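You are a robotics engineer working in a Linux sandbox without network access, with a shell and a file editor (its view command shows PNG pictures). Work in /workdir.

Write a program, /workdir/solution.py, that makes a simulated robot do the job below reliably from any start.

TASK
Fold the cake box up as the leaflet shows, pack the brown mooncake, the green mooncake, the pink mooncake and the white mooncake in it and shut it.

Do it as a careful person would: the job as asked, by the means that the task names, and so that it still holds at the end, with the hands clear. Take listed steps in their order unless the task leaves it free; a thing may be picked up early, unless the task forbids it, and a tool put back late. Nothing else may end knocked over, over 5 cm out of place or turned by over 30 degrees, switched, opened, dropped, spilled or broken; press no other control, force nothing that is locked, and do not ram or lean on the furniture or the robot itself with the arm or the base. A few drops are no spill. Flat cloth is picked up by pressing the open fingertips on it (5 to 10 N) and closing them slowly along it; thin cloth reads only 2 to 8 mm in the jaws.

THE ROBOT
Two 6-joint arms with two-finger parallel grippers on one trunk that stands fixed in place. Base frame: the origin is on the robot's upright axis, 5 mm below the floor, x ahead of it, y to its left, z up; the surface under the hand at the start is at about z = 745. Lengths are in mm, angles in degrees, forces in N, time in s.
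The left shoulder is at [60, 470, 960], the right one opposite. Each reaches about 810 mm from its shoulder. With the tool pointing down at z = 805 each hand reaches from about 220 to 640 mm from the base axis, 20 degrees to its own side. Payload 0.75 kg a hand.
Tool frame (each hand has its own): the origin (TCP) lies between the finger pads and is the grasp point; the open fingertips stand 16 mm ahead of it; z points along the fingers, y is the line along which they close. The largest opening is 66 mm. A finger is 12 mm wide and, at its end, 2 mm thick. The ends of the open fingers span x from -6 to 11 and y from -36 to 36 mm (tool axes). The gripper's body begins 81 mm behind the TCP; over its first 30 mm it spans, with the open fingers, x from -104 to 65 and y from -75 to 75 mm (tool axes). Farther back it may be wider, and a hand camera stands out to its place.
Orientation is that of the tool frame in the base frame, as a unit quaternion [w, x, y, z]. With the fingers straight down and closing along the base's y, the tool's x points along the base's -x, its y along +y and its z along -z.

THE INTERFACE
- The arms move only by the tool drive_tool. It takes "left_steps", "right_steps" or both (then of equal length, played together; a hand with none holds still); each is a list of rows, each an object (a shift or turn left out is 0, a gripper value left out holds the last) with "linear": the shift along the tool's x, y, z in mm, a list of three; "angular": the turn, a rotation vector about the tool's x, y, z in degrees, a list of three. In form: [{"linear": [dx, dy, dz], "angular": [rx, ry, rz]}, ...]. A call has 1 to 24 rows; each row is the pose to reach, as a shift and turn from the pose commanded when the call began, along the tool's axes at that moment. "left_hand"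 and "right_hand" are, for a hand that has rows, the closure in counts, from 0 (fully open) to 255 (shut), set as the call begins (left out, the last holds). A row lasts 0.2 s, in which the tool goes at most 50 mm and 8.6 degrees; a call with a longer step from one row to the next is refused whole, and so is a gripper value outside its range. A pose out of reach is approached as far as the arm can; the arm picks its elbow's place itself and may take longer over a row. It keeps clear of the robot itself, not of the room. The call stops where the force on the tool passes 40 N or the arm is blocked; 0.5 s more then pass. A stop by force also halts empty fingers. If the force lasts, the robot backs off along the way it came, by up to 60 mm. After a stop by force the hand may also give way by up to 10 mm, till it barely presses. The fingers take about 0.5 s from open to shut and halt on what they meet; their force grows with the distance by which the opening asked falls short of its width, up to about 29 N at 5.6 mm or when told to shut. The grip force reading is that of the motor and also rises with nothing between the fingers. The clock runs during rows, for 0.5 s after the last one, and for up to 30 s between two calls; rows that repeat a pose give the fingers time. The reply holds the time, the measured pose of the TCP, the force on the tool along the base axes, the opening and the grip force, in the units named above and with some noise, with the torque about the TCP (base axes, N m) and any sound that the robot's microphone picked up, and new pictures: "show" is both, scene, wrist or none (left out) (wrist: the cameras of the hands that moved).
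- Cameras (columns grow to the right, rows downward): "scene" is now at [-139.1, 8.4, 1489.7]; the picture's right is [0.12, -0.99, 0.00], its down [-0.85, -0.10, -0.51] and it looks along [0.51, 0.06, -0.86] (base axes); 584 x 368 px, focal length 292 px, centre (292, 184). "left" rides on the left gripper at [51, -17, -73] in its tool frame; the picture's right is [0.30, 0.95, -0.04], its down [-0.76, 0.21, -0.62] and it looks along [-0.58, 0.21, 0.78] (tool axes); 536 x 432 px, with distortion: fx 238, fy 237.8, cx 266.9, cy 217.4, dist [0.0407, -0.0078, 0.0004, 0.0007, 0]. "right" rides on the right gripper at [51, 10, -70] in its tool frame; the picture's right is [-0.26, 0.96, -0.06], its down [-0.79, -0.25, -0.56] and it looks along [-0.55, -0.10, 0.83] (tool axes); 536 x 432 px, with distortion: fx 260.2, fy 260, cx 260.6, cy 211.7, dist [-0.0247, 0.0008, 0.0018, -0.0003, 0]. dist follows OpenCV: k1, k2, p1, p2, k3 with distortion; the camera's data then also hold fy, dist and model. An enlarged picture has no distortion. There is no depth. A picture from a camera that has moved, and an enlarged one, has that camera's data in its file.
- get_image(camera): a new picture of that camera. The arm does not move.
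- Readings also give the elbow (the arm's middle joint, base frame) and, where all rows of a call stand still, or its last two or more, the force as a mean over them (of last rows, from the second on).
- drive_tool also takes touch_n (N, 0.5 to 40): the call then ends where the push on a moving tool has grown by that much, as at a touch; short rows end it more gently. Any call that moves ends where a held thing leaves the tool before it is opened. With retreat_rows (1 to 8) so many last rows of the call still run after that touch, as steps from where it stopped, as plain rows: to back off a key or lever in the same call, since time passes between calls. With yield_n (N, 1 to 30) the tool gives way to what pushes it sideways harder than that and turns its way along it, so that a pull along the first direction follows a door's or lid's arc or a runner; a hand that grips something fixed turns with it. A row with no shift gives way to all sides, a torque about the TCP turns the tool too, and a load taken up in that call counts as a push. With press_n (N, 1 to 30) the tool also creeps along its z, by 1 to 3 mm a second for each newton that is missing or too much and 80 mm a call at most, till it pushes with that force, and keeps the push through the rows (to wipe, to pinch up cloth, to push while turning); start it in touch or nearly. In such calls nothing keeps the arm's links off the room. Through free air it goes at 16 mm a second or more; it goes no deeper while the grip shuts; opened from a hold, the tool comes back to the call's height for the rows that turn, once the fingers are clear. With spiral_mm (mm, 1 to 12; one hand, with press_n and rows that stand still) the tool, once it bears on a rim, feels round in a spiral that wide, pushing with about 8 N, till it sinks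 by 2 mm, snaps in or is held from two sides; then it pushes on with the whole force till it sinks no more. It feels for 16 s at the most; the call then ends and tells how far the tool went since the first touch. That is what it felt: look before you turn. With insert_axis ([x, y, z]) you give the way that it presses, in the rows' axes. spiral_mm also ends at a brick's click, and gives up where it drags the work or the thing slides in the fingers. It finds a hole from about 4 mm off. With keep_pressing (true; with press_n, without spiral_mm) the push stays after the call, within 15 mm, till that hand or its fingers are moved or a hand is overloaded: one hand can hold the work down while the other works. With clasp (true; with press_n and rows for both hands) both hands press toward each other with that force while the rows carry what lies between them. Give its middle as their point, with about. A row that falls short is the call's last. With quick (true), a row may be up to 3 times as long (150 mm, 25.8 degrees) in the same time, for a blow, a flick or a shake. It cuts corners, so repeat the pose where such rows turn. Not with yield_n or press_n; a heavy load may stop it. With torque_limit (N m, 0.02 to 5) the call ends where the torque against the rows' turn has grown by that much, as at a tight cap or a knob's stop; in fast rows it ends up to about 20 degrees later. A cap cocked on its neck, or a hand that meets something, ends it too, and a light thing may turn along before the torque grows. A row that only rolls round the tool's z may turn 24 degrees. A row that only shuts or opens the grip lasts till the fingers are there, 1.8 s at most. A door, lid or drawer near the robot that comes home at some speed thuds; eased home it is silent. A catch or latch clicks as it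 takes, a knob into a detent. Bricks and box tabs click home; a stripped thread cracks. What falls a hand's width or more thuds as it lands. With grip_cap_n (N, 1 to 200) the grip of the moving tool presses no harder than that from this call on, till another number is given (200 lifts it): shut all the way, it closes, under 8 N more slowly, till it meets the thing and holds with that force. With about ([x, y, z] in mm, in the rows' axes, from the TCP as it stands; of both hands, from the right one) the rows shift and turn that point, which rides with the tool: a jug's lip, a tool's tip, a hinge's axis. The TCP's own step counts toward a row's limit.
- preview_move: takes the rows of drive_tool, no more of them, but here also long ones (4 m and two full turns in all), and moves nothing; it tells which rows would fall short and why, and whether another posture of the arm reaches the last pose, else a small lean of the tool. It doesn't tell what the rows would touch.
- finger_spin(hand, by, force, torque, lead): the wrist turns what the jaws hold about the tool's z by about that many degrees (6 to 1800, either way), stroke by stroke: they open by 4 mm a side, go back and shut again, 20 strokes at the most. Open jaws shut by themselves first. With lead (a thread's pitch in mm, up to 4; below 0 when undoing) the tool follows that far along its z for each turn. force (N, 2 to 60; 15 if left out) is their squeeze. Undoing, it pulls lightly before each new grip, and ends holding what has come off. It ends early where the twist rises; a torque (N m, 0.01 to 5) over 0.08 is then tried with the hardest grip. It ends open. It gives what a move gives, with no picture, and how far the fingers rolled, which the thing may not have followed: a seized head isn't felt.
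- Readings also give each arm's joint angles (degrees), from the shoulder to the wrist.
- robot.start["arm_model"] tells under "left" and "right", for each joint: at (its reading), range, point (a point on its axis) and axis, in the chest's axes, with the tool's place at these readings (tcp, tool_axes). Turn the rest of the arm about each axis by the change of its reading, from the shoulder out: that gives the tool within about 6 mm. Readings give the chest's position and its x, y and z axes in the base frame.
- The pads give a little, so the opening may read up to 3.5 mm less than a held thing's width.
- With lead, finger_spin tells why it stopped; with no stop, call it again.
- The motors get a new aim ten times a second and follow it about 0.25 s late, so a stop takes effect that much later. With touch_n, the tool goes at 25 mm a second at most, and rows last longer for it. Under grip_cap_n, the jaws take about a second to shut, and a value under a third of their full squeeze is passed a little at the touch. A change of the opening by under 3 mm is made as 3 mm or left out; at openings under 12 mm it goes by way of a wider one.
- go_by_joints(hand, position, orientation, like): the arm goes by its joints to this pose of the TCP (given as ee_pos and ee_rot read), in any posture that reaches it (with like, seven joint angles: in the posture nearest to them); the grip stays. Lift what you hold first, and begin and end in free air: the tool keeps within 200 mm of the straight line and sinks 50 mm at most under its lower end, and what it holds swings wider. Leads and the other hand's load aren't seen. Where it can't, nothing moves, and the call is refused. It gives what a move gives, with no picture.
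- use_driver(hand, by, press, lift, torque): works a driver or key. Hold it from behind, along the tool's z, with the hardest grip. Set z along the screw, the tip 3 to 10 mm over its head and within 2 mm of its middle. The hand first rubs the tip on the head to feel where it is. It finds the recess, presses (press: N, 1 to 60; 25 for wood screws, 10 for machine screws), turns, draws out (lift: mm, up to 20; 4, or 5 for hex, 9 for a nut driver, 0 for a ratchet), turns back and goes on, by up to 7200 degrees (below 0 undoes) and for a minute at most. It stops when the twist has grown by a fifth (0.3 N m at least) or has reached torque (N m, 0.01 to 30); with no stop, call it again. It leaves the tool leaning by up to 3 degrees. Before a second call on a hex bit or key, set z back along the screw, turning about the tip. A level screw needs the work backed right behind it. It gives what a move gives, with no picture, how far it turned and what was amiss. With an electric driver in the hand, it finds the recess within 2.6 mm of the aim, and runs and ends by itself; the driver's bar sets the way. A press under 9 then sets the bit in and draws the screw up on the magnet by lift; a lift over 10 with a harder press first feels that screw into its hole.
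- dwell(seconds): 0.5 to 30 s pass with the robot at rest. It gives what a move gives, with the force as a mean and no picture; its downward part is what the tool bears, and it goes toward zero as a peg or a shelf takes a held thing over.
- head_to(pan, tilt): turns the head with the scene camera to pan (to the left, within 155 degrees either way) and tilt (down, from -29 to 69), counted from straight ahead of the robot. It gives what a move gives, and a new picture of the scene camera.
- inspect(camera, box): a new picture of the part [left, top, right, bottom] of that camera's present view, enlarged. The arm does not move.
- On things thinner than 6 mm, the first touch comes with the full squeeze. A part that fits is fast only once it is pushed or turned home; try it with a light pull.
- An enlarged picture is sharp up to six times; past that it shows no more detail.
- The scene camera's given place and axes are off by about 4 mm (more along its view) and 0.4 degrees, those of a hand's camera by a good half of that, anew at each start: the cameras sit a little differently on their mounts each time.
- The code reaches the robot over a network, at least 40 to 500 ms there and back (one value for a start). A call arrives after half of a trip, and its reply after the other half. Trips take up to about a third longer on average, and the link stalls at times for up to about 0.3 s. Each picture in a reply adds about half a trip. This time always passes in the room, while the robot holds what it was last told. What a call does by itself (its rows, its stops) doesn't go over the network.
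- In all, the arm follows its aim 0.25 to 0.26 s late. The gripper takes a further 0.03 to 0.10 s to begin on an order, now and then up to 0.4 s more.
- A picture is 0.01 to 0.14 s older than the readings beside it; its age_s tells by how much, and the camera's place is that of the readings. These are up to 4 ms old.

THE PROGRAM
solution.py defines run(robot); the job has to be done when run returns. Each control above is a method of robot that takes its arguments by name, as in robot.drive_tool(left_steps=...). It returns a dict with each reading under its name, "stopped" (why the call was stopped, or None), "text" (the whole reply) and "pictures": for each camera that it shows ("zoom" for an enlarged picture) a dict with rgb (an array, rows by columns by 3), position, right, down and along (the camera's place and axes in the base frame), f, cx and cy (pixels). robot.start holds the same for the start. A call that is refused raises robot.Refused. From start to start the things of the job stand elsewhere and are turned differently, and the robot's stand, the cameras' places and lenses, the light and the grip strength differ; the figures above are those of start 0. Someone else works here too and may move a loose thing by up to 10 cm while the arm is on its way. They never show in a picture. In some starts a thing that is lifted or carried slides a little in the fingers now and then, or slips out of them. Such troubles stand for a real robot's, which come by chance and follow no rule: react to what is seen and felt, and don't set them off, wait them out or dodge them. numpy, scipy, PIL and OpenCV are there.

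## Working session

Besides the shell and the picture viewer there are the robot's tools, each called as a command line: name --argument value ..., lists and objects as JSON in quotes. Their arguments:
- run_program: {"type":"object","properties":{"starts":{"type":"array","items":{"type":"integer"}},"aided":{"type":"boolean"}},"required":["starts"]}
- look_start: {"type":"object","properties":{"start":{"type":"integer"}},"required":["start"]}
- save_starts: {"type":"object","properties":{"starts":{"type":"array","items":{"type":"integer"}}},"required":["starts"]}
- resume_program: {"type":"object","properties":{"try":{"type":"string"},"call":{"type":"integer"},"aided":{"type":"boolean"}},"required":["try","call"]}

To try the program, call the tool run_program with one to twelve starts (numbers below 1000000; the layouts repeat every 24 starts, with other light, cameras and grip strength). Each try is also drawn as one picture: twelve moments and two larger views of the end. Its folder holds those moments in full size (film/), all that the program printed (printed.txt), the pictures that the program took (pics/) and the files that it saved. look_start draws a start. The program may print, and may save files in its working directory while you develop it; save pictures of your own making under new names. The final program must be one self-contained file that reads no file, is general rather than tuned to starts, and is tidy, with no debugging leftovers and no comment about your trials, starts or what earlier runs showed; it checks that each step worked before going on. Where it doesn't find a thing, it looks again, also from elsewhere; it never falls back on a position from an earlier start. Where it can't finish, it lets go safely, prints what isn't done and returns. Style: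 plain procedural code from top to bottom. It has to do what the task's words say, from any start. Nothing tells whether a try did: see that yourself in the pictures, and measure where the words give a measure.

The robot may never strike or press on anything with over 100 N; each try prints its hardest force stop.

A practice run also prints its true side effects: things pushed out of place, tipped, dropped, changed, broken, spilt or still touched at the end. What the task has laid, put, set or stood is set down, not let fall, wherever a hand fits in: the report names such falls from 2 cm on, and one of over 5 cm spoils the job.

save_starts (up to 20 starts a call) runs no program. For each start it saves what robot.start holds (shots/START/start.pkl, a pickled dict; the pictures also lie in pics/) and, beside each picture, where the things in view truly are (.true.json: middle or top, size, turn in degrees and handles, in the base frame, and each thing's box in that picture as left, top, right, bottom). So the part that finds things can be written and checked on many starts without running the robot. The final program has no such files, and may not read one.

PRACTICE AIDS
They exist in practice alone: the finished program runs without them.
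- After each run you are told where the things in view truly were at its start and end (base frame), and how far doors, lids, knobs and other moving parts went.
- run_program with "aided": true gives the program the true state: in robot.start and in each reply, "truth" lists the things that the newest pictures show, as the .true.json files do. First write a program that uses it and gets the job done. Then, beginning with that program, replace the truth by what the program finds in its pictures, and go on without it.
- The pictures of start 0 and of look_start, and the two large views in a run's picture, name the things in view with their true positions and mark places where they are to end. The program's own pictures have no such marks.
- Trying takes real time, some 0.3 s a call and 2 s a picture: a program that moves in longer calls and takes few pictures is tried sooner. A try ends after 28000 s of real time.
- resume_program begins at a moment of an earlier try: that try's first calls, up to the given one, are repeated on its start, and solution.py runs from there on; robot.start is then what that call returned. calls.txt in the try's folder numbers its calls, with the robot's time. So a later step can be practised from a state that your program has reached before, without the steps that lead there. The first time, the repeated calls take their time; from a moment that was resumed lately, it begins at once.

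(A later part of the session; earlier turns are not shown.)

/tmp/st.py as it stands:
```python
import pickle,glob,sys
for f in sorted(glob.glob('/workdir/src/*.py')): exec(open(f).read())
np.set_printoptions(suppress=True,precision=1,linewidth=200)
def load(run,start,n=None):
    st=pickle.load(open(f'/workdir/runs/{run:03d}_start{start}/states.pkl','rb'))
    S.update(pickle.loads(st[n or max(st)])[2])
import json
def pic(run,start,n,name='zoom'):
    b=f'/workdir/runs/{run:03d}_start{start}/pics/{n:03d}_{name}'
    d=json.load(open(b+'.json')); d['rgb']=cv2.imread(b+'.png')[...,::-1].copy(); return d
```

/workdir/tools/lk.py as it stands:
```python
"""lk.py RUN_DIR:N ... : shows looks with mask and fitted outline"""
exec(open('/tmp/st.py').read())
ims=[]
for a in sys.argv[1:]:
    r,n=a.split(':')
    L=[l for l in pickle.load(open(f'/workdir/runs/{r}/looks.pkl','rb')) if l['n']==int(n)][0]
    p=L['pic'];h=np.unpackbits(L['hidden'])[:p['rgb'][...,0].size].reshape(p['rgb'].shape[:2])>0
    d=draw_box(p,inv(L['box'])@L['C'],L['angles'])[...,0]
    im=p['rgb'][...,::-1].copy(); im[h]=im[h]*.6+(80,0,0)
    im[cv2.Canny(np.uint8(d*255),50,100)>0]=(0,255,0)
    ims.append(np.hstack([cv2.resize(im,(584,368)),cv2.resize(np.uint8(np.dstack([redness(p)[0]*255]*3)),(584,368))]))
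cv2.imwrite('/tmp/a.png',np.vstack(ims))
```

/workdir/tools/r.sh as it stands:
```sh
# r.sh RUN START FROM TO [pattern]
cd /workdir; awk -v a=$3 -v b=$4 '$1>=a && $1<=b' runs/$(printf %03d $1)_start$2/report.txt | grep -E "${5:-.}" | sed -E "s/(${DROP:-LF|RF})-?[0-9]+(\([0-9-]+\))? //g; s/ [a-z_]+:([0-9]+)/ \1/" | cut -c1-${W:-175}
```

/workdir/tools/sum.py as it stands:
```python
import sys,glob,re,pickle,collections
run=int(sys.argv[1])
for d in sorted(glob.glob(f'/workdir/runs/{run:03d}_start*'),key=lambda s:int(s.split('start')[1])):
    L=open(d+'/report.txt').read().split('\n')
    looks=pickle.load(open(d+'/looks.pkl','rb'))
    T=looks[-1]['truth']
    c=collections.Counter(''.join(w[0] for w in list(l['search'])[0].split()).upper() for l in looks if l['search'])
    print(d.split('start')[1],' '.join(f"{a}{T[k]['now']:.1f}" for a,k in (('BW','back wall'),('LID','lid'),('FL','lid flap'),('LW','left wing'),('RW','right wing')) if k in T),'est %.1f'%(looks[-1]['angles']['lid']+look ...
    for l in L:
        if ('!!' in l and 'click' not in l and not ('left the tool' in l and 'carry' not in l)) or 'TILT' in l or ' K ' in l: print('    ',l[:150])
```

run_program --starts '[94,57,25,27,28,29,31,34,35]' --aided true

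```text
start 94: the program ran to its end; ended at 1494 s after 734 calls; force stops 0; side effects: none; picture: runs/073_start94/film.png
truly, at the start (base frame, mm): cake box middle [484.0, 246.0, 749.0], turned 2.0 degrees; brown mooncake middle [537.0, -91.0, 761.0], turned 34.0 degrees; cake box inside top [484.0, 248.0, 751.0], turned 2.0 degrees; green mooncake middle [400.0, -31.0, 761.0], turned 15.0 degrees; pink mooncake middle [460.0, 22.0, 761.0], turned -170.0 degrees; white mooncake middle [417.0, -115.0, 761.0], turned -117.0 degrees; cake box left side middle [372.0, 243.0, 749.0], turned to -0.0 degrees (shut 90.0, open 0.0); cake box left front ear middle [375.0, 141.0, 749.0], turned to -0.0 degrees (shut 90.0, open 0.0); cake box left back ear middle [369.0, 345.0, 749.0], turned to 0.0 degrees (shut 90.0, open 0.0); cake box front wall middle [487.0, 144.0, 749.0], turned to -0.0 degrees (shut 90.0, open 0.0); cake box back wall middle [481.0, 349.0, 749.0], turned to -0.0 degrees (shut 90.0, open 0.0); cake box wall top middle [488.0, 115.0, 749.0], turned to -0.0 degrees (shut 90.0, open 0.0); cake box inner wall middle [489.0, 87.0, 749.0], turned to -0.0 degrees (shut 90.0, open 0.0); cake box left lid wing middle [377.0, 446.0, 749.0], turned to 0.0 degrees (shut 90.0, open 0.0); cake box right side middle [596.0, 249.0, 749.0], turned to -0.0 degrees (shut 90.0, open 0.0); cake box lid middle [479.0, 446.0, 749.0], turned to 0.0 degrees (shut 90.0, open 0.0)
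truly, at the end (base frame, mm): cake box middle [414.0, -28.0, 749.0], turned -6.0 degrees
truly, parts that move: cake box left side turns from 90 (shut) to 0 (open) degrees: -0 at the start, -0 to 144.3 on the way, 89 at the end; cake box left front ear turns from 90 (shut) to 0 (open) degrees: -0 at the start, -22.2 to 147.8 on the way, 89.6 at the end; cake box left back ear turns from 90 (shut) to 0 (open) degrees: 0 at the start, -22.2 to 148.1 on the way, 89.9 at the end; cake box front wall turns from 90 (shut) to 0 (open) degrees: -0 at the start, -2.4 to 92.3 on the way, 89.5 at the end; cake box back wall turns from 90 (shut) to 0 (open) degrees: -0 at the start, -2.8 to 90.5 on the way, 87.9 at the end; cake box wall top turns from 90 (shut) to 0 (open) degrees: -0 at the start, -0.1 to 84.3 on the way, 83.9 at the end; cake box inner wall turns from 90 (shut) to 0 (open) degrees: -0 at the start, -0 to 124.1 on the way, 95.3 at the end; cake box left lid wing turns from 90 (shut) to 0 (open) degrees: 0 at the start, 0 to 151 on the way, 87.9 at the end
done

start 57: the program ran to its end; ended at 1546 s after 804 calls; force stops 0; side effects: none; picture: runs/073_start57/film.png
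truly, at the start (base frame, mm): cake box middle [428.0, 171.0, 737.0], turned 41.0 degrees; brown mooncake middle [642.0, -82.0, 748.0], turned 98.0 degrees; cake box inside top [427.0, 172.0, 739.0], turned 41.0 degrees; green mooncake middle [296.0, -74.0, 748.0], turned 47.0 degrees; pink mooncake middle [396.0, -180.0, 748.0], turned 100.0 degrees; white mooncake middle [465.0, -273.0, 748.0], turned -97.0 degrees; cake box left front ear middle [412.0, 20.0, 737.0], turned to -0.0 degrees (shut 90.0, open 0.0); cake box left back ear middle [277.0, 173.0, 737.0], turned to 0.0 degrees (shut 90.0, open 0.0); cake box left side middle [344.0, 97.0, 737.0], turned to 0.0 degrees (shut 90.0, open 0.0); cake box left lid wing middle [218.0, 256.0, 737.0], turned to 0.0 degrees (shut 90.0, open 0.0); cake box back wall middle [360.0, 248.0, 737.0], turned to -0.0 degrees (shut 90.0, open 0.0); cake box inner wall middle [534.0, 52.0, 737.0], turned to -0.0 degrees (shut 90.0, open 0.0); cake box wall top middle [515.0, 73.0, 737.0], turned to -0.0 degrees (shut 90.0, open 0.0); cake box front wall middle [496.0, 94.0, 737.0], turned to -0.0 degrees (shut 90.0, open 0.0); cake box lid middle [296.0, 320.0, 737.0], turned to -0.0 degrees (shut 90.0, open 0.0); cake box right back ear middle [444.0, 322.0, 737.0], turned to 0.0 degrees (shut 90.0, open 0.0)
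truly, at the end (base frame, mm): cake box middle [383.0, -32.0, 737.0], turned -7.0 degrees
truly, parts that move: cake box left front ear turns from 90 (shut) to 0 (open) degrees: -0 at the start, -21.8 to 147.7 on the way, 89.6 at the end; cake box left back ear turns from 90 (shut) to 0 (open) degrees: 0 at the start, -21.8 to 148.3 on the way, 89.4 at the end; cake box left side turns from 90 (shut) to 0 (open) degrees: 0 at the start, 0 to 144.2 on the way, 89 at the end; cake box left lid wing turns from 90 (shut) to 0 (open) degrees: 0 at the start, 0 to 153.8 on the way, 88.8 at the end; cake box back wall turns from 90 (shut) to 0 (open) degrees: -0 at the start, -2 to 90.5 on the way, 87.6 at the end; cake box inner wall turns from 90 (shut) to 0 (open) degrees: -0 at the start, -0 to 119.8 on the way, 94.8 at the end; cake box wall top turns from 90 (shut) to 0 (open) degrees: -0 at the start, -0.1 to 84.5 on the way, 84.4 at the end; cake box front wall turns from 90 (shut) to 0 (open) degrees: -0 at the start, -3.8 to 92.7 on the way, 89.5 at the end
done

start 25: the program ran to its end; ended at 1421 s after 738 calls; force stops 0; side effects: none; picture: runs/073_start25/film.png
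truly, at the start (base frame, mm): cake box middle [415.0, 168.0, 746.0], turned -52.0 degrees; brown mooncake middle [429.0, -67.0, 757.0], turned 45.0 degrees; cake box inside top [416.0, 169.0, 748.0], turned -52.0 degrees; green mooncake middle [331.0, -234.0, 757.0], turned -106.0 degrees; pink mooncake middle [303.0, -58.0, 757.0], turned -11.0 degrees; white mooncake middle [554.0, -1.0, 757.0], turned 128.0 degrees; cake box front wall middle [334.0, 105.0, 746.0], turned to -0.0 degrees (shut 90.0, open 0.0); cake box wall top middle [311.0, 88.0, 746.0], turned to -0.0 degrees (shut 90.0, open 0.0); cake box left front ear middle [265.0, 194.0, 746.0], turned to -0.0 degrees (shut 90.0, open 0.0); cake box right front ear middle [402.0, 17.0, 746.0], turned to -0.0 degrees (shut 90.0, open 0.0); cake box inner wall middle [289.0, 70.0, 746.0], turned to -0.0 degrees (shut 90.0, open 0.0); cake box left side middle [346.0, 257.0, 746.0], turned to -0.0 degrees (shut 90.0, open 0.0); cake box right side middle [484.0, 79.0, 746.0], turned to -0.0 degrees (shut 90.0, open 0.0); cake box back wall middle [496.0, 231.0, 746.0], turned to -0.0 degrees (shut 90.0, open 0.0); cake box left back ear middle [427.0, 319.0, 746.0], turned to 0.0 degrees (shut 90.0, open 0.0); cake box right back ear middle [564.0, 142.0, 746.0], turned to 0.0 degrees (shut 90.0, open 0.0)
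truly, at the end (base frame, mm): cake box middle [380.0, -25.0, 746.0], turned -3.0 degrees
truly, parts that move: cake box front wall turns from 90 (shut) to 0 (open) degrees: -0 at the start, -2.3 to 92.9 on the way, 89.5 at the end; cake box wall top turns from 90 (shut) to 0 (open) degrees: -0 at the start, -0.1 to 81.9 on the way, 80.1 at the end; cake box left front ear turns from 90 (shut) to 0 (open) degrees: -0 at the start, -17.9 to 148.1 on the way, 89.6 at the end; cake box right front ear turns from 90 (shut) to 0 (open) degrees: -0 at the start, -13.8 to 147.9 on the way, 89.6 at the end; cake box inner wall turns from 90 (shut) to 0 (open) degrees: -0 at the start, -0 to 127.8 on the way, 98.9 at the end; cake box left side turns from 90 (shut) to 0 (open) degrees: -0 at the start, -0 to 142.7 on the way, 88.9 at the end; cake box right side turns from 90 (shut) to 0 (open) degrees: -0 at the start, -0 to 141.4 on the way, 89.4 at the end; cake box back wall turns from 90 (shut) to 0 (open) degrees: -0 at the start, -1.7 to 90.5 on the way, 87.7 at the end
done

start 27: the program ran to its end; ended at 1537 s after 744 calls; force stops 0; side effects: none; picture: runs/073_start27/film.png
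truly, at the start (base frame, mm): cake box middle [385.0, 264.0, 747.0], turned 44.0 degrees; brown mooncake middle [541.0, -91.0, 758.0], turned -8.0 degrees; cake box inside top [384.0, 265.0, 749.0], turned 44.0 degrees; green mooncake middle [366.0, -144.0, 758.0], turned 115.0 degrees; pink mooncake middle [420.0, -7.0, 758.0], turned -58.0 degrees; white mooncake middle [510.0, -311.0, 758.0], turned -84.0 degrees; cake box left side middle [304.0, 186.0, 747.0], turned to 0.0 degrees (shut 90.0, open 0.0); cake box left front ear middle [375.0, 112.0, 747.0], turned to -0.0 degrees (shut 90.0, open 0.0); cake box front wall middle [455.0, 190.0, 747.0], turned to -0.0 degrees (shut 90.0, open 0.0); cake box wall top middle [475.0, 169.0, 747.0], turned to -0.0 degrees (shut 90.0, open 0.0); cake box inner wall middle [495.0, 148.0, 747.0], turned to -0.0 degrees (shut 90.0, open 0.0); cake box left back ear middle [233.0, 260.0, 747.0], turned to 0.0 degrees (shut 90.0, open 0.0); cake box back wall middle [314.0, 338.0, 747.0], turned to -0.0 degrees (shut 90.0, open 0.0); cake box right side middle [466.0, 341.0, 747.0], turned to -0.0 degrees (shut 90.0, open 0.0); cake box right front ear middle [536.0, 267.0, 747.0], turned to -0.0 degrees (shut 90.0, open 0.0); cake box right back ear middle [395.0, 415.0, 747.0], turned to 0.0 degrees (shut 90.0, open 0.0)
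truly, at the end (base frame, mm): cake box middle [376.0, -31.0, 747.0], turned -3.0 degrees
truly, parts that move: cake box left side turns from 90 (shut) to 0 (open) degrees: 0 at the start, 0 to 141.9 on the way, 89 at the end; cake box left front ear turns from 90 (shut) to 0 (open) degrees: -0 at the start, -15.6 to 148 on the way, 89.6 at the end; cake box front wall turns from 90 (shut) to 0 (open) degrees: -0 at the start, -4.3 to 92.8 on the way, 89.5 at the end; cake box wall top turns from 90 (shut) to 0 (open) degrees: -0 at the start, -0.1 to 86.9 on the way, 84 at the end; cake box inner wall turns from 90 (shut) to 0 (open) degrees: -0 at the start, -0 to 123.7 on the way, 95.1 at the end; cake box left back ear turns from 90 (shut) to 0 (open) degrees: 0 at the start, -15.5 to 148 on the way, 89.5 at the end; cake box back wall turns from 90 (shut) to 0 (open) degrees: -0 at the start, -1.7 to 90.5 on the way, 88 at the end; cake box right side turns from 90 (shut) to 0 (open) degrees: -0 at the start, -0 to 140.3 on the way, 89.4 at the end
done

start 28: the program ran to its end; ended at 1733 s after 770 calls; force stops 0; side effects: none; picture: runs/073_start28/film.png
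truly, at the start (base frame, mm): cake box middle [496.0, 279.0, 735.0], turned 14.0 degrees; brown mooncake middle [583.0, -253.0, 745.0], turned -13.0 degrees; cake box inside top [495.0, 281.0, 736.0], turned 14.0 degrees; green mooncake middle [481.0, 5.0, 745.0], turned 24.0 degrees; pink mooncake middle [360.0, -32.0, 745.0], turned -58.0 degrees; white mooncake middle [425.0, -121.0, 745.0], turned -47.0 degrees; cake box left side middle [387.0, 252.0, 735.0], turned to -0.0 degrees (shut 90.0, open 0.0); cake box left front ear middle [412.0, 153.0, 735.0], turned to -0.0 degrees (shut 90.0, open 0.0); cake box left back ear middle [362.0, 351.0, 735.0], turned to 0.0 degrees (shut 90.0, open 0.0); cake box front wall middle [521.0, 180.0, 735.0], turned to -0.0 degrees (shut 90.0, open 0.0); cake box wall top middle [528.0, 152.0, 735.0], turned to -0.0 degrees (shut 90.0, open 0.0); cake box back wall middle [471.0, 378.0, 735.0], turned to -0.0 degrees (shut 90.0, open 0.0); cake box inner wall middle [535.0, 124.0, 735.0], turned to -0.0 degrees (shut 90.0, open 0.0); cake box left lid wing middle [348.0, 451.0, 735.0], turned to 0.0 degrees (shut 90.0, open 0.0); cake box right side middle [605.0, 307.0, 735.0], turned to -0.0 degrees (shut 90.0, open 0.0); cake box lid middle [447.0, 473.0, 735.0], turned to 0.0 degrees (shut 90.0, open 0.0)
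truly, at the end (base frame, mm): cake box middle [375.0, -28.0, 735.0], turned -4.0 degrees
truly, parts that move: cake box left side turns from 90 (shut) to 0 (open) degrees: -0 at the start, -0 to 144.1 on the way, 89 at the end; cake box left front ear turns from 90 (shut) to 0 (open) degrees: -0 at the start, -21.9 to 147.8 on the way, 89.6 at the end; cake box left back ear turns from 90 (shut) to 0 (open) degrees: 0 at the start, -21.9 to 148.2 on the way, 89.5 at the end; cake box front wall turns from 90 (shut) to 0 (open) degrees: -0 at the start, -2.7 to 91.3 on the way, 89.5 at the end; cake box wall top turns from 90 (shut) to 0 (open) degrees: -0 at the start, -0.1 to 86 on the way, 83.4 at the end; cake box back wall turns from 90 (shut) to 0 (open) degrees: -0 at the start, -1.8 to 90.5 on the way, 88.6 at the end; cake box inner wall turns from 90 (shut) to 0 (open) degrees: -0 at the start, -0 to 123.6 on the way, 95.8 at the end; cake box left lid wing turns from 90 (shut) to 0 (open) degrees: 0 at the start, 0 to 150.9 on the way, 87.9 at the end
done

start 29: the program ran to its end; ended at 2118 s after 971 calls; force stops 0; side effects: none; picture: runs/073_start29/film.png
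truly, at the start (base frame, mm): cake box middle [491.0, 219.0, 748.0], turned 15.0 degrees; brown mooncake middle [327.0, -81.0, 759.0], turned 70.0 degrees; cake box inside top [491.0, 221.0, 749.0], turned 15.0 degrees; green mooncake middle [458.0, -128.0, 759.0], turned 52.0 degrees; pink mooncake middle [326.0, -142.0, 759.0], turned 121.0 degrees; white mooncake middle [308.0, 86.0, 759.0], turned -141.0 degrees; cake box left back ear middle [356.0, 288.0, 748.0], turned to 0.0 degrees (shut 90.0, open 0.0); cake box left side middle [383.0, 190.0, 748.0], turned to -0.0 degrees (shut 90.0, open 0.0); cake box back wall middle [464.0, 318.0, 748.0], turned to -0.0 degrees (shut 90.0, open 0.0); cake box left lid wing middle [340.0, 388.0, 748.0], turned to 0.0 degrees (shut 90.0, open 0.0); cake box lid middle [439.0, 412.0, 748.0], turned to 0.0 degrees (shut 90.0, open 0.0); cake box left front ear middle [410.0, 91.0, 748.0], turned to -0.0 degrees (shut 90.0, open 0.0); cake box front wall middle [518.0, 121.0, 748.0], turned to -0.0 degrees (shut 90.0, open 0.0); cake box right back ear middle [572.0, 347.0, 748.0], turned to 0.0 degrees (shut 90.0, open 0.0); cake box right side middle [599.0, 249.0, 748.0], turned to -0.0 degrees (shut 90.0, open 0.0); cake box inner wall middle [533.0, 65.0, 748.0], turned to -0.0 degrees (shut 90.0, open 0.0)
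truly, at the end (base frame, mm): cake box middle [388.0, -16.0, 748.0], turned 1.0 degrees; brown mooncake middle [570.0, -279.0, 759.0], turned 35.0 degrees; cake box inside top [388.0, -15.0, 749.0], turned 1.0 degrees; green mooncake middle [492.0, -278.0, 759.0], turned 36.0 degrees; pink mooncake middle [519.0, -199.0, 759.0], turned 80.0 degrees; white mooncake middle [529.0, -118.0, 759.0], turned -151.0 degrees; cake box lid flap middle [381.0, 275.0, 748.0], turned to 0.0 degrees (shut 90.0, open 0.0); cake box left lid wing middle [301.0, 184.0, 767.0], turned to 90.5 degrees (shut 90.0, open 0.0); cake box lid middle [383.0, 183.0, 748.0], turned to 0.1 degrees (shut 90.0, open 0.0)
truly, parts that move: cake box left back ear turns from 90 (shut) to 0 (open) degrees: 0 at the start, -16.7 to 148 on the way, 84.1 at the end; cake box left side turns from 90 (shut) to 0 (open) degrees: -0 at the start, -0 to 142.3 on the way, 88.6 at the end; cake box back wall turns from 90 (shut) to 0 (open) degrees: -0 at the start, -1.8 to 0.4 on the way, -0.1 at the end; cake box left lid wing turns from 90 (shut) to 0 (open) degrees: 0 at the start, 0 to 155.3 on the way, 90.5 at the end; cake box lid turns from 90 (shut) to 0 (open) degrees: 0 at the start, 0 to 1.3 on the way, 0.1 at the end; cake box left front ear turns from 90 (shut) to 0 (open) degrees: -0 at the start, -16.8 to 147.7 on the way, 89.6 at the end; cake box front wall turns from 90 (shut) to 0 (open) degrees: -0 at the start, -3.3 to 92.1 on the way, 89.7 at the end; cake box right back ear turns from 90 (shut) to 0 (open) degrees: 0 at the start, -10.5 to 148 on the way, 84.1 at the end
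FAILED 971 RuntimeError("the back wall doesn't stay up")

start 31: the program ran to its end; ended at 1756 s after 822 calls; force stops 0; side effects: none; picture: runs/073_start31/film.png
truly, at the start (base frame, mm): cake box middle [493.0, 294.0, 745.0], turned 28.0 degrees; brown mooncake middle [417.0, -125.0, 755.0], turned 61.0 degrees; cake box inside top [493.0, 295.0, 746.0], turned 28.0 degrees; green mooncake middle [530.0, -41.0, 755.0], turned 18.0 degrees; pink mooncake middle [342.0, -7.0, 755.0], turned 8.0 degrees; white mooncake middle [416.0, 55.0, 755.0], turned 7.0 degrees; cake box left back ear middle [347.0, 332.0, 745.0], turned to 0.0 degrees (shut 90.0, open 0.0); cake box back wall middle [446.0, 384.0, 745.0], turned to -0.0 degrees (shut 90.0, open 0.0); cake box left side middle [394.0, 242.0, 745.0], turned to -0.0 degrees (shut 90.0, open 0.0); cake box left lid wing middle [310.0, 426.0, 745.0], turned to 0.0 degrees (shut 90.0, open 0.0); cake box lid middle [401.0, 470.0, 745.0], turned to 0.0 degrees (shut 90.0, open 0.0); cake box left front ear middle [441.0, 151.0, 745.0], turned to -0.0 degrees (shut 90.0, open 0.0); cake box right back ear middle [545.0, 436.0, 745.0], turned to 0.0 degrees (shut 90.0, open 0.0); cake box front wall middle [541.0, 203.0, 745.0], turned to -0.0 degrees (shut 90.0, open 0.0); cake box right lid wing middle [489.0, 520.0, 745.0], turned to 0.0 degrees (shut 90.0, open 0.0); cake box lid flap middle [358.0, 552.0, 745.0], turned to 0.0 degrees (shut 90.0, open 0.0)
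truly, at the end (base frame, mm): cake box middle [382.0, -29.0, 745.0], turned -3.0 degrees
truly, parts that move: cake box left back ear turns from 90 (shut) to 0 (open) degrees: 0 at the start, -21 to 148.5 on the way, 89.7 at the end; cake box back wall turns from 90 (shut) to 0 (open) degrees: -0 at the start, -2.3 to 90.5 on the way, 88 at the end; cake box left side turns from 90 (shut) to 0 (open) degrees: -0 at the start, -0 to 143.8 on the way, 88.9 at the end; cake box left lid wing turns from 90 (shut) to 0 (open) degrees: 0 at the start, 0 to 150.8 on the way, 87.9 at the end; cake box lid turns from 90 (shut) to 0 (open) degrees: 0 at the start, 0 to 92.9 on the way, 92.9 at the end; cake box left front ear turns from 90 (shut) to 0 (open) degrees: -0 at the start, -21 to 147.9 on the way, 89.6 at the end; cake box right back ear turns from 90 (shut) to 0 (open) degrees: 0 at the start, -16.8 to 148.8 on the way, 89.7 at the end; cake box front wall turns from 90 (shut) to 0 (open) degrees: -0 at the start, -4.2 to 91.4 on the way, 89.5 at the end
done

start 34: the program ran to its end; ended at 1570 s after 705 calls; force stops 0; side effects: none; picture: runs/073_start34/film.png
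truly, at the start (base frame, mm): cake box middle [355.0, 234.0, 743.0], turned 9.0 degrees; brown mooncake middle [397.0, -174.0, 755.0], turned 35.0 degrees; cake box inside top [354.0, 236.0, 744.0], turned 9.0 degrees; green mooncake middle [455.0, -39.0, 755.0], turned 93.0 degrees; pink mooncake middle [501.0, 11.0, 755.0], turned -102.0 degrees; white mooncake middle [336.0, 18.0, 755.0], turned 82.0 degrees; cake box right back ear middle [450.0, 352.0, 743.0], turned to 0.0 degrees (shut 90.0, open 0.0); cake box right side middle [466.0, 251.0, 743.0], turned to -0.0 degrees (shut 90.0, open 0.0); cake box right lid wing middle [424.0, 450.0, 743.0], turned to 0.0 degrees (shut 90.0, open 0.0); cake box back wall middle [339.0, 335.0, 743.0], turned to 0.0 degrees (shut 90.0, open 0.0); cake box inner wall middle [379.0, 76.0, 743.0], turned to -0.0 degrees (shut 90.0, open 0.0); cake box lid middle [324.0, 431.0, 743.0], turned to 0.0 degrees (shut 90.0, open 0.0); cake box wall top middle [375.0, 104.0, 743.0], turned to -0.0 degrees (shut 90.0, open 0.0); leaflet middle [733.0, 395.0, 874.0], turned -65.0 degrees; cake box right front ear middle [481.0, 150.0, 743.0], turned to -0.0 degrees (shut 90.0, open 0.0); cake box left front ear middle [260.0, 115.0, 743.0], turned to -0.0 degrees (shut 90.0, open 0.0)
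truly, at the end (base frame, mm): cake box middle [419.0, -30.0, 743.0], turned -3.0 degrees; cake box inside top [419.0, -28.0, 744.0], turned -3.0 degrees
truly, parts that move: cake box right back ear turns from 90 (shut) to 0 (open) degrees: 0 at the start, -15.8 to 150.8 on the way, 89.5 at the end; cake box right side turns from 90 (shut) to 0 (open) degrees: -0 at the start, -0 to 141.9 on the way, 89.4 at the end; cake box right lid wing turns from 90 (shut) to 0 (open) degrees: 0 at the start, 0 to 149.5 on the way, 87.9 at the end; cake box back wall turns from 90 (shut) to 0 (open) degrees: 0 at the start, -2.2 to 90.5 on the way, 88.6 at the end; cake box inner wall turns from 90 (shut) to 0 (open) degrees: -0 at the start, -0 to 123.3 on the way, 92.4 at the end; cake box lid turns from 90 (shut) to 0 (open) degrees: 0 at the start, -0.3 to 92.6 on the way, 92.6 at the end; cake box wall top turns from 90 (shut) to 0 (open) degrees: -0 at the start, -0.1 to 89.8 on the way, 86.7 at the end; cake box right front ear turns from 90 (shut) to 0 (open) degrees: -0 at the start, -15.8 to 148.7 on the way, 89.6 at the end
done

start 35: the program ran to its end; ended at 1544 s after 762 calls; force stops 0; side effects: none; picture: runs/073_start35/film.png
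truly, at the start (base frame, mm): cake box middle [486.0, 288.0, 735.0], turned -32.0 degrees; brown mooncake middle [423.0, -79.0, 747.0], turned -118.0 degrees; cake box inside top [487.0, 289.0, 736.0], turned -32.0 degrees; green mooncake middle [290.0, -183.0, 747.0], turned -1.0 degrees; pink mooncake middle [583.0, -70.0, 747.0], turned 150.0 degrees; white mooncake middle [529.0, 21.0, 747.0], turned -173.0 degrees; cake box left front ear middle [336.0, 260.0, 735.0], turned to -0.0 degrees (shut 90.0, open 0.0); cake box wall top middle [416.0, 176.0, 735.0], turned to -0.0 degrees (shut 90.0, open 0.0); cake box front wall middle [431.0, 201.0, 735.0], turned to -0.0 degrees (shut 90.0, open 0.0); cake box inner wall middle [401.0, 152.0, 735.0], turned to -0.0 degrees (shut 90.0, open 0.0); cake box left side middle [391.0, 347.0, 735.0], turned to -0.0 degrees (shut 90.0, open 0.0); cake box right front ear middle [526.0, 141.0, 735.0], turned to -0.0 degrees (shut 90.0, open 0.0); cake box left back ear middle [445.0, 433.0, 735.0], turned to 0.0 degrees (shut 90.0, open 0.0); cake box right side middle [581.0, 228.0, 735.0], turned to -0.0 degrees (shut 90.0, open 0.0); cake box back wall middle [540.0, 374.0, 735.0], turned to -0.0 degrees (shut 90.0, open 0.0); cake box right back ear middle [635.0, 314.0, 735.0], turned to 0.0 degrees (shut 90.0, open 0.0)
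truly, at the end (base frame, mm): cake box middle [402.0, -25.0, 735.0], turned -3.0 degrees
truly, parts that move: cake box left front ear turns from 90 (shut) to 0 (open) degrees: -0 at the start, -16.9 to 148.1 on the way, 89.6 at the end; cake box wall top turns from 90 (shut) to 0 (open) degrees: -0 at the start, -0.1 to 83.9 on the way, 81.2 at the end; cake box front wall turns from 90 (shut) to 0 (open) degrees: -0 at the start, -3.5 to 92.3 on the way, 89.5 at the end; cake box inner wall turns from 90 (shut) to 0 (open) degrees: -0 at the start, -0 to 120.8 on the way, 97.9 at the end; cake box left side turns from 90 (shut) to 0 (open) degrees: -0 at the start, -0 to 142.4 on the way, 88.9 at the end; cake box right front ear turns from 90 (shut) to 0 (open) degrees: -0 at the start, -14 to 145.8 on the way, 89.6 at the end; cake box left back ear turns from 90 (shut) to 0 (open) degrees: 0 at the start, -16.9 to 148.8 on the way, 89.4 at the end; cake box right side turns from 90 (shut) to 0 (open) degrees: -0 at the start, -0 to 141.4 on the way, 89.4 at the end
done
```

```bash
cd /workdir; python3 tools/sum.py 73; DROP='LF|RF|LB|RB|LS|RS|FW|WT|IW' W=175 sh tools/r.sh 73 29 540 800 ' L |==|attempt'
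```

```text
25 BW87.7 LID93.2 FL86.6 LW87.9 RW87.9 est 183.3 LS2 RS3 LFE1 RFE1 LBE1 RBE1 WT2 LW2 RW3 LF1 BW4 S 13 maxm 0.03
27 BW88.0 LID93.1 FL86.8 LW87.9 RW87.9 est 184.8 LS2 RS2 LFE1 RFE1 LBE1 RBE1 WT1 LW2 RW3 LF1 BW4 S 17 maxm 0.06
28 BW88.6 LID92.6 FL87.3 LW87.9 RW87.9 est 184.0 LS2 RS3 LFE1 RFE1 LBE1 RBE1 WT1 LW3 RW3 LF1 BW4 S 13 maxm 0.05
29 BW-0.1 LID0.1 FL0.0 LW90.5 RW89.2 est -2.0 LS2 RS2 LFE1 RFE1 LBE1 RBE1 WT1 LW2 RW5 LF8 BW16 S 13 maxm 0.02
     685 K 742 0.50@571,-281 0.50@519,-200 0.48@493,-279 0.31@529,-119
     902 !! attempt failed raise_back_wall the back wall doesn't stay up
     971 !! FAILED the back wall doesn't stay up
31 BW88.0 LID92.9 FL86.9 LW87.9 RW92.2 est 183.2 LS2 RS3 LFE1 RFE1 LBE1 RBE1 WT2 LW3 RW4 LF1 BW4 S 14 maxm 0.05
34 BW88.6 LID92.6 FL87.3 LW88.0 RW87.9 est 184.8 LS2 RS2 LFE1 RFE1 LBE1 RBE1 WT1 LW2 RW3 LF1 BW4 S 14 maxm 0.07
35 BW87.6 LID93.3 FL86.5 LW87.9 RW87.9 est 181.3 LS2 RS2 LFE1 RFE1 LBE1 RBE1 WT2 LW3 RW4 LF1 BW4 S 14 maxm 0.04
     669 K 84
57 BW87.6 LID93.7 FL86.1 LW88.8 RW90.1 est 183.7 LS2 RS2 LFE1 RFE1 LBE1 RBE1 WT1 LW3 RW4 LF1 BW4 S 16 maxm 0.05
     719 !! carry:1058 stopped in row 1 (right hand): the held thing left the tool; the commanded pose is now the measured one
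     719 !! attempt failed carry stopped in row 1 (right hand): the held thing left the tool; the commanded pose 
94 BW87.9 LID93.3 FL86.5 LW87.9 RW87.9 est 183.1 LS3 RS2 LFE1 RFE1 LBE1 RBE1 WT1 LW2 RW3 LF1 BW4 S 14 maxm 0.05
540 L 1394 t1185 at 395,-18,-4 m0.01 LW90 | box -1,1,-1 y-0 t0
555 L 1394 t1217 at 396,-18,-3 m0.01 LW90 RW-1 | box -1,1,-1 y0 t0
570 L 1394 t1249 at 396,-18,-3 m0.00 LW90 RW1 | box -1,1,-1 y0 t0
605 L 1394 t1322 at 400,-17,-2 m0.01 LW90 RW58(55) | box -1,1,-1 y0 t0
628 L 1394 t1364 at 399,-16,-2 m0.01 LW90 RW82 | box -1,1,-1 y0 t0
651 L 1394 t1406 at 398,-16,-2 m0.01 LW90 RW90 | box -1,1,-1 y-0 t0
667 L 1394 t1438 at 403,-41,-1 m0.01 LW90 RW90 FL38(0) | box -2,1,-1 y0 t0
682 L 1394 t1468 at 405,-57,-2 m0.01 LW90 RW90 FL-1 | box -2,1,-1 y-0 t0
683 L 933 t1468 at 405,-57,-2 m0.00 LW90 RW90 FL-1 | box -2,1,-1 y-0 t0
694 L 1287 t1494 at 386,-21,0 m0.00 LW90 RW90 FL-1 | box -2,1,-1 y-0 t0
709 L 1394 t1524 at 388,-38,-0 m0.00 LW90 RW90 FL-1 | box -1,1,-1 y0 t0
724 L 1394 t1554 at 392,-54,-0 m0.00 LW90 RW90 FL-2 | box -2,1,-1 y0 t0
725 L 933 t1554 at 392,-54,0 m0.01 LW90 RW90 FL-2 | box -2,1,-1 y-0 t0
736 L 1287 t1580 at 386,-21,-0 m0.01 LW90 RW90 FL-2 | box -1,1,-1 y0 t0
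751 L 1394 t1609 at 389,-40,-0 m0.01 LW90 RW90 FL33(0) | box -2,2,-1 y-1 t0
766 L 1394 t1640 at 393,-55,-0 m0.00 LW90 RW90 FL-2 | box -2,1,-1 y0 t0
767 L 933 t1640 at 393,-55,-0 m0.01 LW90 RW90 FL-2 | box -2,1,-1 y0 t0
778 L 1287 t1665 at 386,-21,-0 m0.00 LW90 RW90 FL-2 | box -2,1,-1 y0 t0
797 L 1394 t1701 at 394,-70,0 m0.00 LW90 RW90 FL-1 | box -2,1,-1 y-0 t0
798 L 933 t1701 at 393,-70,0 m0.00 LW90 RW90 FL-1 | box -1,1,-1 y-0 t0
```

```bash
cd /workdir && DROP='LF|RF|LB|RB|LS|RS|FW|WT|IW' W=130 sh tools/r.sh 73 29 651 682;  DROP='LF|RF|LB|RB|LS|RS|FW|WT|IW' W=130 sh tools/r.sh 73 29 778 797; DROP='LF|RF|LB|RB|LS|RS|FW|WT|IW' W=130 sh tools/r.sh 73 29 798 860 ' L |==|attempt'; grep " C " runs/073_start29/report.txt; sed -n 1322,1356p runs/073_start29/solution.py | cat -n | sed 's/^ *//' | cut -c1-60 | head -40
```

```text
651 L 1394 t1406 at 398,-16,-2 m0.01 LW90 RW90 | box -1,1,-1 y-0 t0
653 . 1331 | l 5.3,285.0,3.1 e 5.3,-6.0,-0.9 g52/0 F 3,-2,1
654 . 1332 | l 5.7,285.0,2.4 e 5.7,-6.0,4.4 g52/0 F 1,-1,8
655 . 1333 | l 5.7,285.0,2.1 e 5.7,-6.0,4.1 g52/0 F 2,-1,18 R -2,2,28
656 . 1345 | l 5.5,288.3,1.4 e 5.5,-0.2,3.4 g45/2 F 2,1,17 R -7,8,28
657 . 1345 | l 6.1,291.9,0.8 e 6.1,7.8,2.6 g36/4 F 3,3,13 R -6,11,29
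658 . 1345 | l 7.0,291.6,0.9 e 7.0,12.0,2.5 g30/4 F 2,5,14 R -7,13,29
659 . 1350 | l 8.2,283.0,5.6 e 8.2,6.9,-4.6 g13/0 F 4,3,4 R -6,12,21
660 . 1352 | l 8.4,270.6,7.6 e 8.4,-2.2,0.4 g17/0 F 2,1,-1
661 . 1353 | l 8.2,272.3,9.7 e 8.2,-3.5,-0.1 g24/0 F 3,-0,2
662 . 1355 | l 8.7,279.2,0.3 e 8.7,-2.4,1.3 g33/0 F 2,-1,4
663 . 1358 | l 3.6,275.4,2.4 e 3.6,-6.2,-1.6 g33/0 F 4,-3,-6
667 L 1394 t1438 at 403,-41,-1 m0.01 LW90 RW90 FL38(0) | box -2,1,-1 y0 t0
669 . 1331 | l 3.7,286.9,3.1 e 3.7,-4.1,-1.9 g52/0 F 3,-1,-3
670 . 1332 | l 4.3,284.7,1.2 e 4.3,-6.3,2.2 g52/1 F 2,-2,2
671 . 1333 | l 4.4,284.9,0.8 e 4.4,-6.1,1.8 g52/0 F 2,-2,9
672 . 1345 | l 4.3,288.8,0.4 e 4.3,0.4,1.4 g44/2 F 2,0,9 R -5,6,22
673 . 1345 | l 5.0,290.8,0.4 e 5.0,6.9,1.4 g38/7 F 3,2,8 R -7,12,26
674 . 1350 | l 5.9,282.7,8.2 e 5.9,3.7,-4.5 g21/0 F 3,2,3 R -8,13,20
675 . 1352 | l 7.8,274.3,10.1 e 7.8,-1.4,0.3 g25/0 F 1,1,-1
676 . 1353 | l 8.0,275.8,12.1 e 8.0,-2.9,-0.4 g32/0 F 2,-0,2
677 . 1355 | l 8.7,283.5,0.2 e 8.7,-1.9,1.2 g40/0 F 2,-1,4
678 . 1358 | l 3.6,280.2,2.5 e 3.6,-5.3,-1.5 g41/0 F 4,-3,-6
682 L 1394 t1468 at 405,-57,-2 m0.01 LW90 RW90 FL-1 | box -2,1,-1 y-0 t0
778 L 1287 t1665 at 386,-21,-0 m0.00 LW90 RW90 FL-2 | box -2,1,-1 y0 t0
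780 . 1331 | l 4.9,285.6,2.4 e 4.9,-5.4,-1.6 g52/0 F 4,-3,-3
781 . 1332 | l 5.5,285.3,2.1 e 5.5,-5.7,4.1 g52/0 F 3,-2,3
782 . 1333 | l 5.5,285.3,1.9 e 5.5,-5.7,3.9 g52/0 F 2,-2,15 R -7,4,28
783 . 1345 | l 5.5,288.9,1.4 e 5.5,0.3,3.3 g44/3 F 2,1,15 R -2,6,30
784 . 1345 | l 6.1,291.7,0.9 e 6.1,7.6,2.7 g36/4 F 3,3,13 R -7,13,32
785 . 1345 | l 8.3,289.6,0.6 e 8.3,10.0,2.1 g27/5 F 3,5,14 R -5,12,30
786 . 1345 | l 9.3,287.2,0.6 e 9.3,12.1,2.0 g18/5 F 3,5,15 R -4,11,29
787 . 1345 | l 10.4,284.0,0.6 e 10.4,13.4,1.8 g14/5 F 5,6,13 R -5,14,28
788 . 1350 | l 11.1,277.8,0.6 e 11.1,7.7,-4.2 g0/12 F 6,3,5 R -5,13,21
789 . 1352 | l 9.3,265.9,2.7 e 9.3,-2.1,-0.1 g3/0 F 3,0,1
790 . 1353 | l 8.9,267.1,5.2 e 8.9,-3.8,-0.3 g11/0 F 4,-1,4
791 . 1355 | l 9.5,272.4,0.1 e 9.5,-2.6,1.1 g20/0 F 2,-2,4
792 . 1358 | l 3.5,268.4,1.7 e 3.5,-6.6,-2.3 g20/0 F 4,-3,-8
797 L 1394 t1701 at 394,-70,0 m0.00 LW90 RW90 FL-1 | box -2,1,-1 y-0 t0
798 L 933 t1701 at 393,-70,0 m0.00 LW90 RW90 FL-1 | box -1,1,-1 y-0 t0
809 L 1287 t1728 at 385,-20,0 m0.01 LW90 RW90 FL-1 | box -2,1,-1 y-0 t0
825 L 1394 t1759 at 393,-42,1 m0.02 LW90 RW90 FL45(0) | box -2,-2,-1 y0 t0
834 L 1287 t1779 at 386,-21,0 m0.02 LW90 RW90 FL45(0) | box -2,0,-1 y-0 t0
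834 == step 5 t1779 real 2495
846 L 1615 t1806 at 386,-19,1 m0.02 BW5 LID-8(-0) LW90 RW90 FL45(0) | box -1,-0,-1 y-1 t0
851 L 1630 t1819 at 386,-21,1 m0.02 BW5(-0) LID-7(0) LW90 RW90 FL45(0) | box -1,0,-1 y-1 t0
29 C True [10, 10, 2] -0.3,-0.1,-0.4,0.8,2.3,2.2 0.5,-0.0,-0.1,-1.8,0.0,-1.1 z 749.6 749.5
202 C True [20, 20, 4] -0.3,-0.2,-0.4,0.7,2.3,2.2 0.6,-0.1,-0.0,-1.8,-0.0,-1.0 z 749.5 749.5
1	
2	def firmness(hand, name):
3	    """The share of a press that is needed at this crease;
4	    return np.clip(span(hand, at(S["box"], PANELS[name]["c
5	
6	
7	def land(hand, place, roll, inset, gap, margin, press):
8	    rise(hand)
9	    swing(hand, place(roll, inset - margin, gap, 80), gap=
10	    move(hand, place(roll, inset - margin, gap, 20), plac
11	    move(hand, place(roll, inset, gap), mm=2, press=1)
12	    move(hand, place(roll, inset, gap), press=press)
13	
14	
15	def lift_panel(hand, name, width):
16	    """Catches a lying panel's edge with the outer finger
17	    place, flat, wide = straddling(hand, name), S["angles
18	    firm = firmness(hand, name)
19	    land(hand, place, -2.2 * flat, 6, wide, 0 if flat els
20	    for _ in range(5):
21	        gap = opening(hand)
22	        while gap > 0 and opening(hand) < gap + 3:
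23	            gap = max(gap - 9, 0)
24	            move(hand, place(-2.2 * flat, 6, gap + 4), ga
25	        gap = opening(hand)
26	        tops = [a for a in range(26, 43 if gap > 12 else 
27	        top = max(tops, default=25)
28	        way = [place(a, 6, gap) for a in (-1, 0, 1.5, *np
29	        move(hand, *way, gap=gap - 14, press=(16 if flat 
30	        given, gap, flat = opening(hand) < max(gap - 11, 
31	        move(hand, place(top, 6, gap + 8), gap=gap + 5, p
32	        move(hand, place(top, 6, min(wide, gap + 16)), ga
33	        gap = min(wide, gap + 20)
34	        move(hand, *(place(a, 6, gap) for a in np.linspac
35	        if given:
```

```bash
cd /workdir && grep -E "land:1331 \| l|pin:[0-9]+ \| l.* e|!!|lift_lid" runs/073_start29/report.txt | grep -v "pin:122[01]" | cut -c1-130 | tail -48; for s in 25 27 28 31 34 35 57 94; do grep -E "land:1331 \| l -?[0-9.]+,2[89]" runs/073_start$s/report.txt | cut -c1-100; done
```

```text
360 . pin:1218 | l 20.0,180.8,7.1 e 0.0,0.8,1.1 g0/21 F -1,0,2
361 . pin:1219 | l 18.7,182.0,1.7 e -1.3,2.0,1.7 g0/22 F -1,1,5
443 . pin:1218 | l -15.5,26.5,6.8 e -0.5,1.5,0.4 g0/0 F -0,0,2
444 . pin:1219 | l -15.2,26.7,1.7 e -0.2,1.7,1.3 g0/0 F -0,1,4
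460 !! roll_front:1480 stopped in row 1 (right hand): the held thing left the tool; the commanded pose is now the measured one
462 !! roll_front:1480 stopped (right hand): the held thing left the tool; the commanded pose is now the measured one
473 !! press_tabs:1502  heard: click, click
490 . land:1331 | l -98.5,207.8,2.1 e 4.1,-6.2,-1.9 g53/0 F 3,-4,-4
519 . land:1331 | l -61.6,207.6,2.8 e 4.9,-6.4,-2.2 g66/0 F 3,-3,-5
542 . land:1331 | l 107.7,208.4,5.0 e 5.0,-5.6,1.0 g53/0 F 2,-1,1
557 . land:1331 | l 107.2,208.5,4.1 e 4.5,-5.5,0.1 g53/0 F 3,-2,-0
572 . land:1331 | l 106.7,209.0,5.0 e 4.0,-5.0,1.0 g53/0 F 3,-2,-2
607 . land:1331 | l 79.0,208.3,7.2 e 5.8,-5.7,2.2 g66/0 F 3,-2,-1
630 . land:1331 | l 70.2,207.9,8.4 e 5.1,-6.1,3.4 g66/0 F 3,-2,-1
653 . land:1331 | l 5.3,285.0,3.1 e 5.3,-6.0,-0.9 g52/0 F 3,-2,1
669 . land:1331 | l 3.7,286.9,3.1 e 3.7,-4.1,-1.9 g52/0 F 3,-1,-3
696 . land:1331 | l 4.5,284.3,2.2 e 4.5,-6.6,-1.8 g52/0 F 3,-2,1
711 . land:1331 | l 4.3,285.5,3.3 e 4.3,-5.5,-0.7 g52/0 F 4,-3,-4
738 . land:1331 | l 4.0,285.5,2.3 e 4.0,-5.4,-1.7 g52/0 F 4,-3,-4
753 . land:1331 | l 2.9,286.1,2.8 e 2.9,-4.9,-2.2 g52/0 F 3,-2,-4
780 . land:1331 | l 4.9,285.6,2.4 e 4.9,-5.4,-1.6 g52/0 F 4,-3,-3
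811 . land:1331 | l 3.6,284.4,2.4 e 3.6,-6.6,-1.6 g52/0 F 3,-2,-0
839 . lift_lid:1586 | l 1.2,317.0,44.6 e 1.2,-4.8,-4.9 g22/0 F 14,-7,8
840 . lift_lid:1587 | l 6.1,281.0,11.2 e 6.1,-5.5,-2.9 g22/0 F 15,-10,5
841 . lift_lid:1588 | l 7.4,280.9,10.6 e 7.4,-5.6,-3.5 g0/0 F 16,-10,5
856 . lift_lid:1586 | l -2.0,316.8,44.4 e -2.0,-5.0,-5.1 g20/0 F 11,-6,7
857 . lift_lid:1587 | l 4.9,281.3,11.4 e 4.9,-5.2,-2.7 g20/0 F 11,-7,6
858 . lift_lid:1588 | l 5.7,281.2,11.0 e 5.7,-5.3,-3.1 g0/0 F 13,-8,6
873 . lift_lid:1586 | l -1.6,316.8,44.5 e -1.6,-5.0,-5.1 g20/0 F 11,-6,7
874 . lift_lid:1587 | l 5.3,280.7,11.7 e 5.3,-5.8,-2.4 g20/0 F 11,-7,5
875 . lift_lid:1588 | l 6.7,280.5,11.6 e 6.7,-6.0,-2.5 g0/16 F 15,-9,5
890 . lift_lid:1586 | l 1.3,316.2,45.3 e 1.3,-5.6,-4.2 g20/0 F 11,-6,6
891 . lift_lid:1587 | l 5.7,281.3,10.4 e 5.7,-5.2,-3.7 g20/0 F 15,-10,5
892 . lift_lid:1588 | l 7.2,281.0,10.1 e 7.2,-5.5,-4.0 g0/14 F 14,-9,4
902 !! attempt failed raise_back_wall the back wall doesn't stay up
908 . lift_lid:1586 | l -0.6,317.7,43.6 e -0.6,-4.1,-6.0 g20/0 F 10,-6,7
909 . lift_lid:1587 | l 5.3,280.9,11.0 e 5.3,-5.6,-3.1 g20/0 F 13,-9,6
910 . lift_lid:1588 | l 7.7,280.7,11.1 e 7.7,-5.8,-2.9 g0/16 F 16,-10,5
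925 . lift_lid:1586 | l 2.6,317.5,47.6 e 2.6,-4.3,-1.9 g20/0 F 8,-5,5
926 . lift_lid:1587 | l 4.3,281.1,11.7 e 4.3,-5.4,-2.4 g20/0 F 13,-9,5
927 . lift_lid:1588 | l 6.5,280.7,11.5 e 6.5,-5.8,-2.6 g0/7 F 14,-10,5
942 . lift_lid:1586 | l 3.0,317.5,48.1 e 3.0,-4.3,-1.5 g20/0 F 10,-6,6
943 . lift_lid:1587 | l 4.9,281.0,12.5 e 4.9,-5.5,-1.6 g20/0 F 12,-8,5
944 . lift_lid:1588 | l 6.2,280.7,12.4 e 6.2,-5.8,-1.7 g0/15 F 14,-10,5
959 . lift_lid:1586 | l 3.2,317.2,46.8 e 3.2,-4.6,-2.7 g20/0 F 10,-6,7
960 . lift_lid:1587 | l 5.2,281.1,12.1 e 5.2,-5.4,-2.0 g20/0 F 12,-8,6
961 . lift_lid:1588 | l 7.7,280.5,11.6 e 7.7,-6.0,-2.5 g0/17 F 14,-10,4
971 !! FAILED the back wall doesn't stay up
583 . land:1331 | l 1.3,291.2,4.4 e 1.3,0.2,0.4 g52/0 F -1,0,4
587 . land:1331 | l 1.0,290.6,5.8 e 1.0,-0.3,1.8 g52/0 F -0,0,2
610 . land:1331 | l -0.3,290.6,4.5 e -0.3,-0.4,0.5 g52/0 F -0,-0,1
663 . land:1331 | l 0.6,289.6,5.5 e 0.6,-1.3,1.5 g52/0 F -1,0,3
555 . land:1331 | l 0.2,289.9,4.6 e 0.2,-1.1,0.6 g51/0 F -0,-0,1
603 . land:1331 | l -0.7,290.6,5.6 e -0.7,-0.4,1.6 g52/0 F -0,-0,2
595 . land:1331 | l 0.2,290.3,5.8 e 0.2,-0.7,1.8 g52/0 F 0,-0,2
584 . land:1331 | l 0.6,290.6,3.7 e 0.6,-0.4,-0.3 g52/0 F -1,0,4
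```

```bash
cd /workdir && DROP='LF|RF|LB|RB|LS|RS|FW|WT|IW' W=150 sh tools/r.sh 73 29 458 491; sed -n '459,490p' runs/073_start29/calls.txt | tr '\n' ';'
```

```text
458 . 1472 | r 22.5,-70.0,23.5 e 0.5,3.1,5.0 g12/10 F 0,0,4
459 . 1479 | r 22.5,-70.8,21.2 e 0.5,2.3,2.7 g12/4 F 0,1,4
460 !! 1480 stopped in row 1 (right hand): the held thing left the tool; the commanded pose is now the measured one
462 !! 1480 stopped (right hand): the held thing left the tool; the commanded pose is now the measured one
465 L 1490 t1038 at 388,-13,-2 m0.00 | box -1,1,-1 y0 t0
467 . 1494 | l -62.5,-76.1,66.9 e 2.5,-4.1,3.9 g0/0 F 1,-2,4
468 . 1496 | l -62.5,-73.0,56.1 e 2.5,-3.9,3.1 g0/0 F 0,-1,7
469 . 1497 | r 21.5,-75.0,18.7 e -0.5,-1.9,-1.8 g12/3 F -0,-0,-0
470 . 1498 | r 21.5,-75.3,19.4 e -0.5,-2.2,-1.1 g10/6 F -0,-0,0
471 . 1499 | l -63.3,-73.6,55.8 e 1.7,-4.5,2.8 g0/0 F -0,0,20
472 . 1501 | l -62.9,-73.3,55.3 e 2.1,-4.2,2.3 g0/0 F -0,0,28 R -3,9,24
473 !! 1502  heard: click, click
473 . 1502 | r 22.2,-75.2,15.3 e 0.2,0.1,3.0 g8/18 F -0,-0,14
474 . 1503 | r 22.2,-75.3,15.4 e 0.0,-0.1,0.1 g8/18 F -0,-0,0
475 . 1504 | r 21.6,-75.8,15.3 e -0.5,-0.7,0.0 g19/0 F -0,-1,1
476 . 1505 | r 20.5,-71.2,25.8 e -1.5,1.4,3.3 g19/0 F -1,-1,1
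477 . 1509 | l -60.5,-75.7,72.5 e 2.0,-4.0,4.5 g0/0 F 1,-2,3
479 . 1540 | r 21.7,-69.6,27.5 e -0.3,3.0,5.0 g30/0 F 0,-0,-0
485 L 1542 t1078 at 389,-13,-2 m0.00 | box -2,1,-1 y0 t0
485 == step 4 t1078 real 1512
486 L 933 t1078 at 389,-13,-2 m0.00 | box -2,1,-1 y0 t0
488 S pink 519,-200(0,-1) brown 571,-281(1,-2) white 529,-119(0,-1) green 493,-279(1,-1)
490 . 1331 | l -98.5,207.8,2.1 e 4.1,-6.2,-1.9 g53/0 F 3,-4,-4
491 . 1332 | l -97.8,207.4,-0.8 e 4.8,-6.6,1.2 g53/1 F 3,-4,-3
459 1023.8 s drive_tool;460 1025.3 s drive_tool;461 1028.5 s drive_tool;462 1029.5 s go_by_joints;463 1031.7 s drive_tool;464 1037.5 s drive_tool;465 1037.9 s inspect;466 1042.2 s drive_tool;467 1043.6 s drive_tool;468 1045.8 s drive_tool;469 1047.3 s drive_tool;470 1049.1 s drive_tool;471 1050.5 s drive_tool;472 1052.4 s drive_tool;473 1055.1 s drive_tool;474 1056.5 s drive_tool;475 1058.7 s drive_tool;476 1060.1 s drive_tool;477 1062.2 s drive_tool;478 1064.2 s drive_tool;479 1065.7 s drive_tool;480 1068.0 s drive_tool;481 1071.8 s drive_tool;482 1073.5 s drive_tool;483 1074.5 s go_by_joints;484 1078.4 s drive_tool;485 1078.7 s inspect;486 1080.2 s inspect;487 1081.7 s inspect;488 1082.2 s inspect;489 1088.4 s drive_tool;490 1090.0 s drive_tool;
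```

```bash
cd /workdir && python3 tools/lk.py 073_start29:825 073_start29:667
```

```text
(no output)
```

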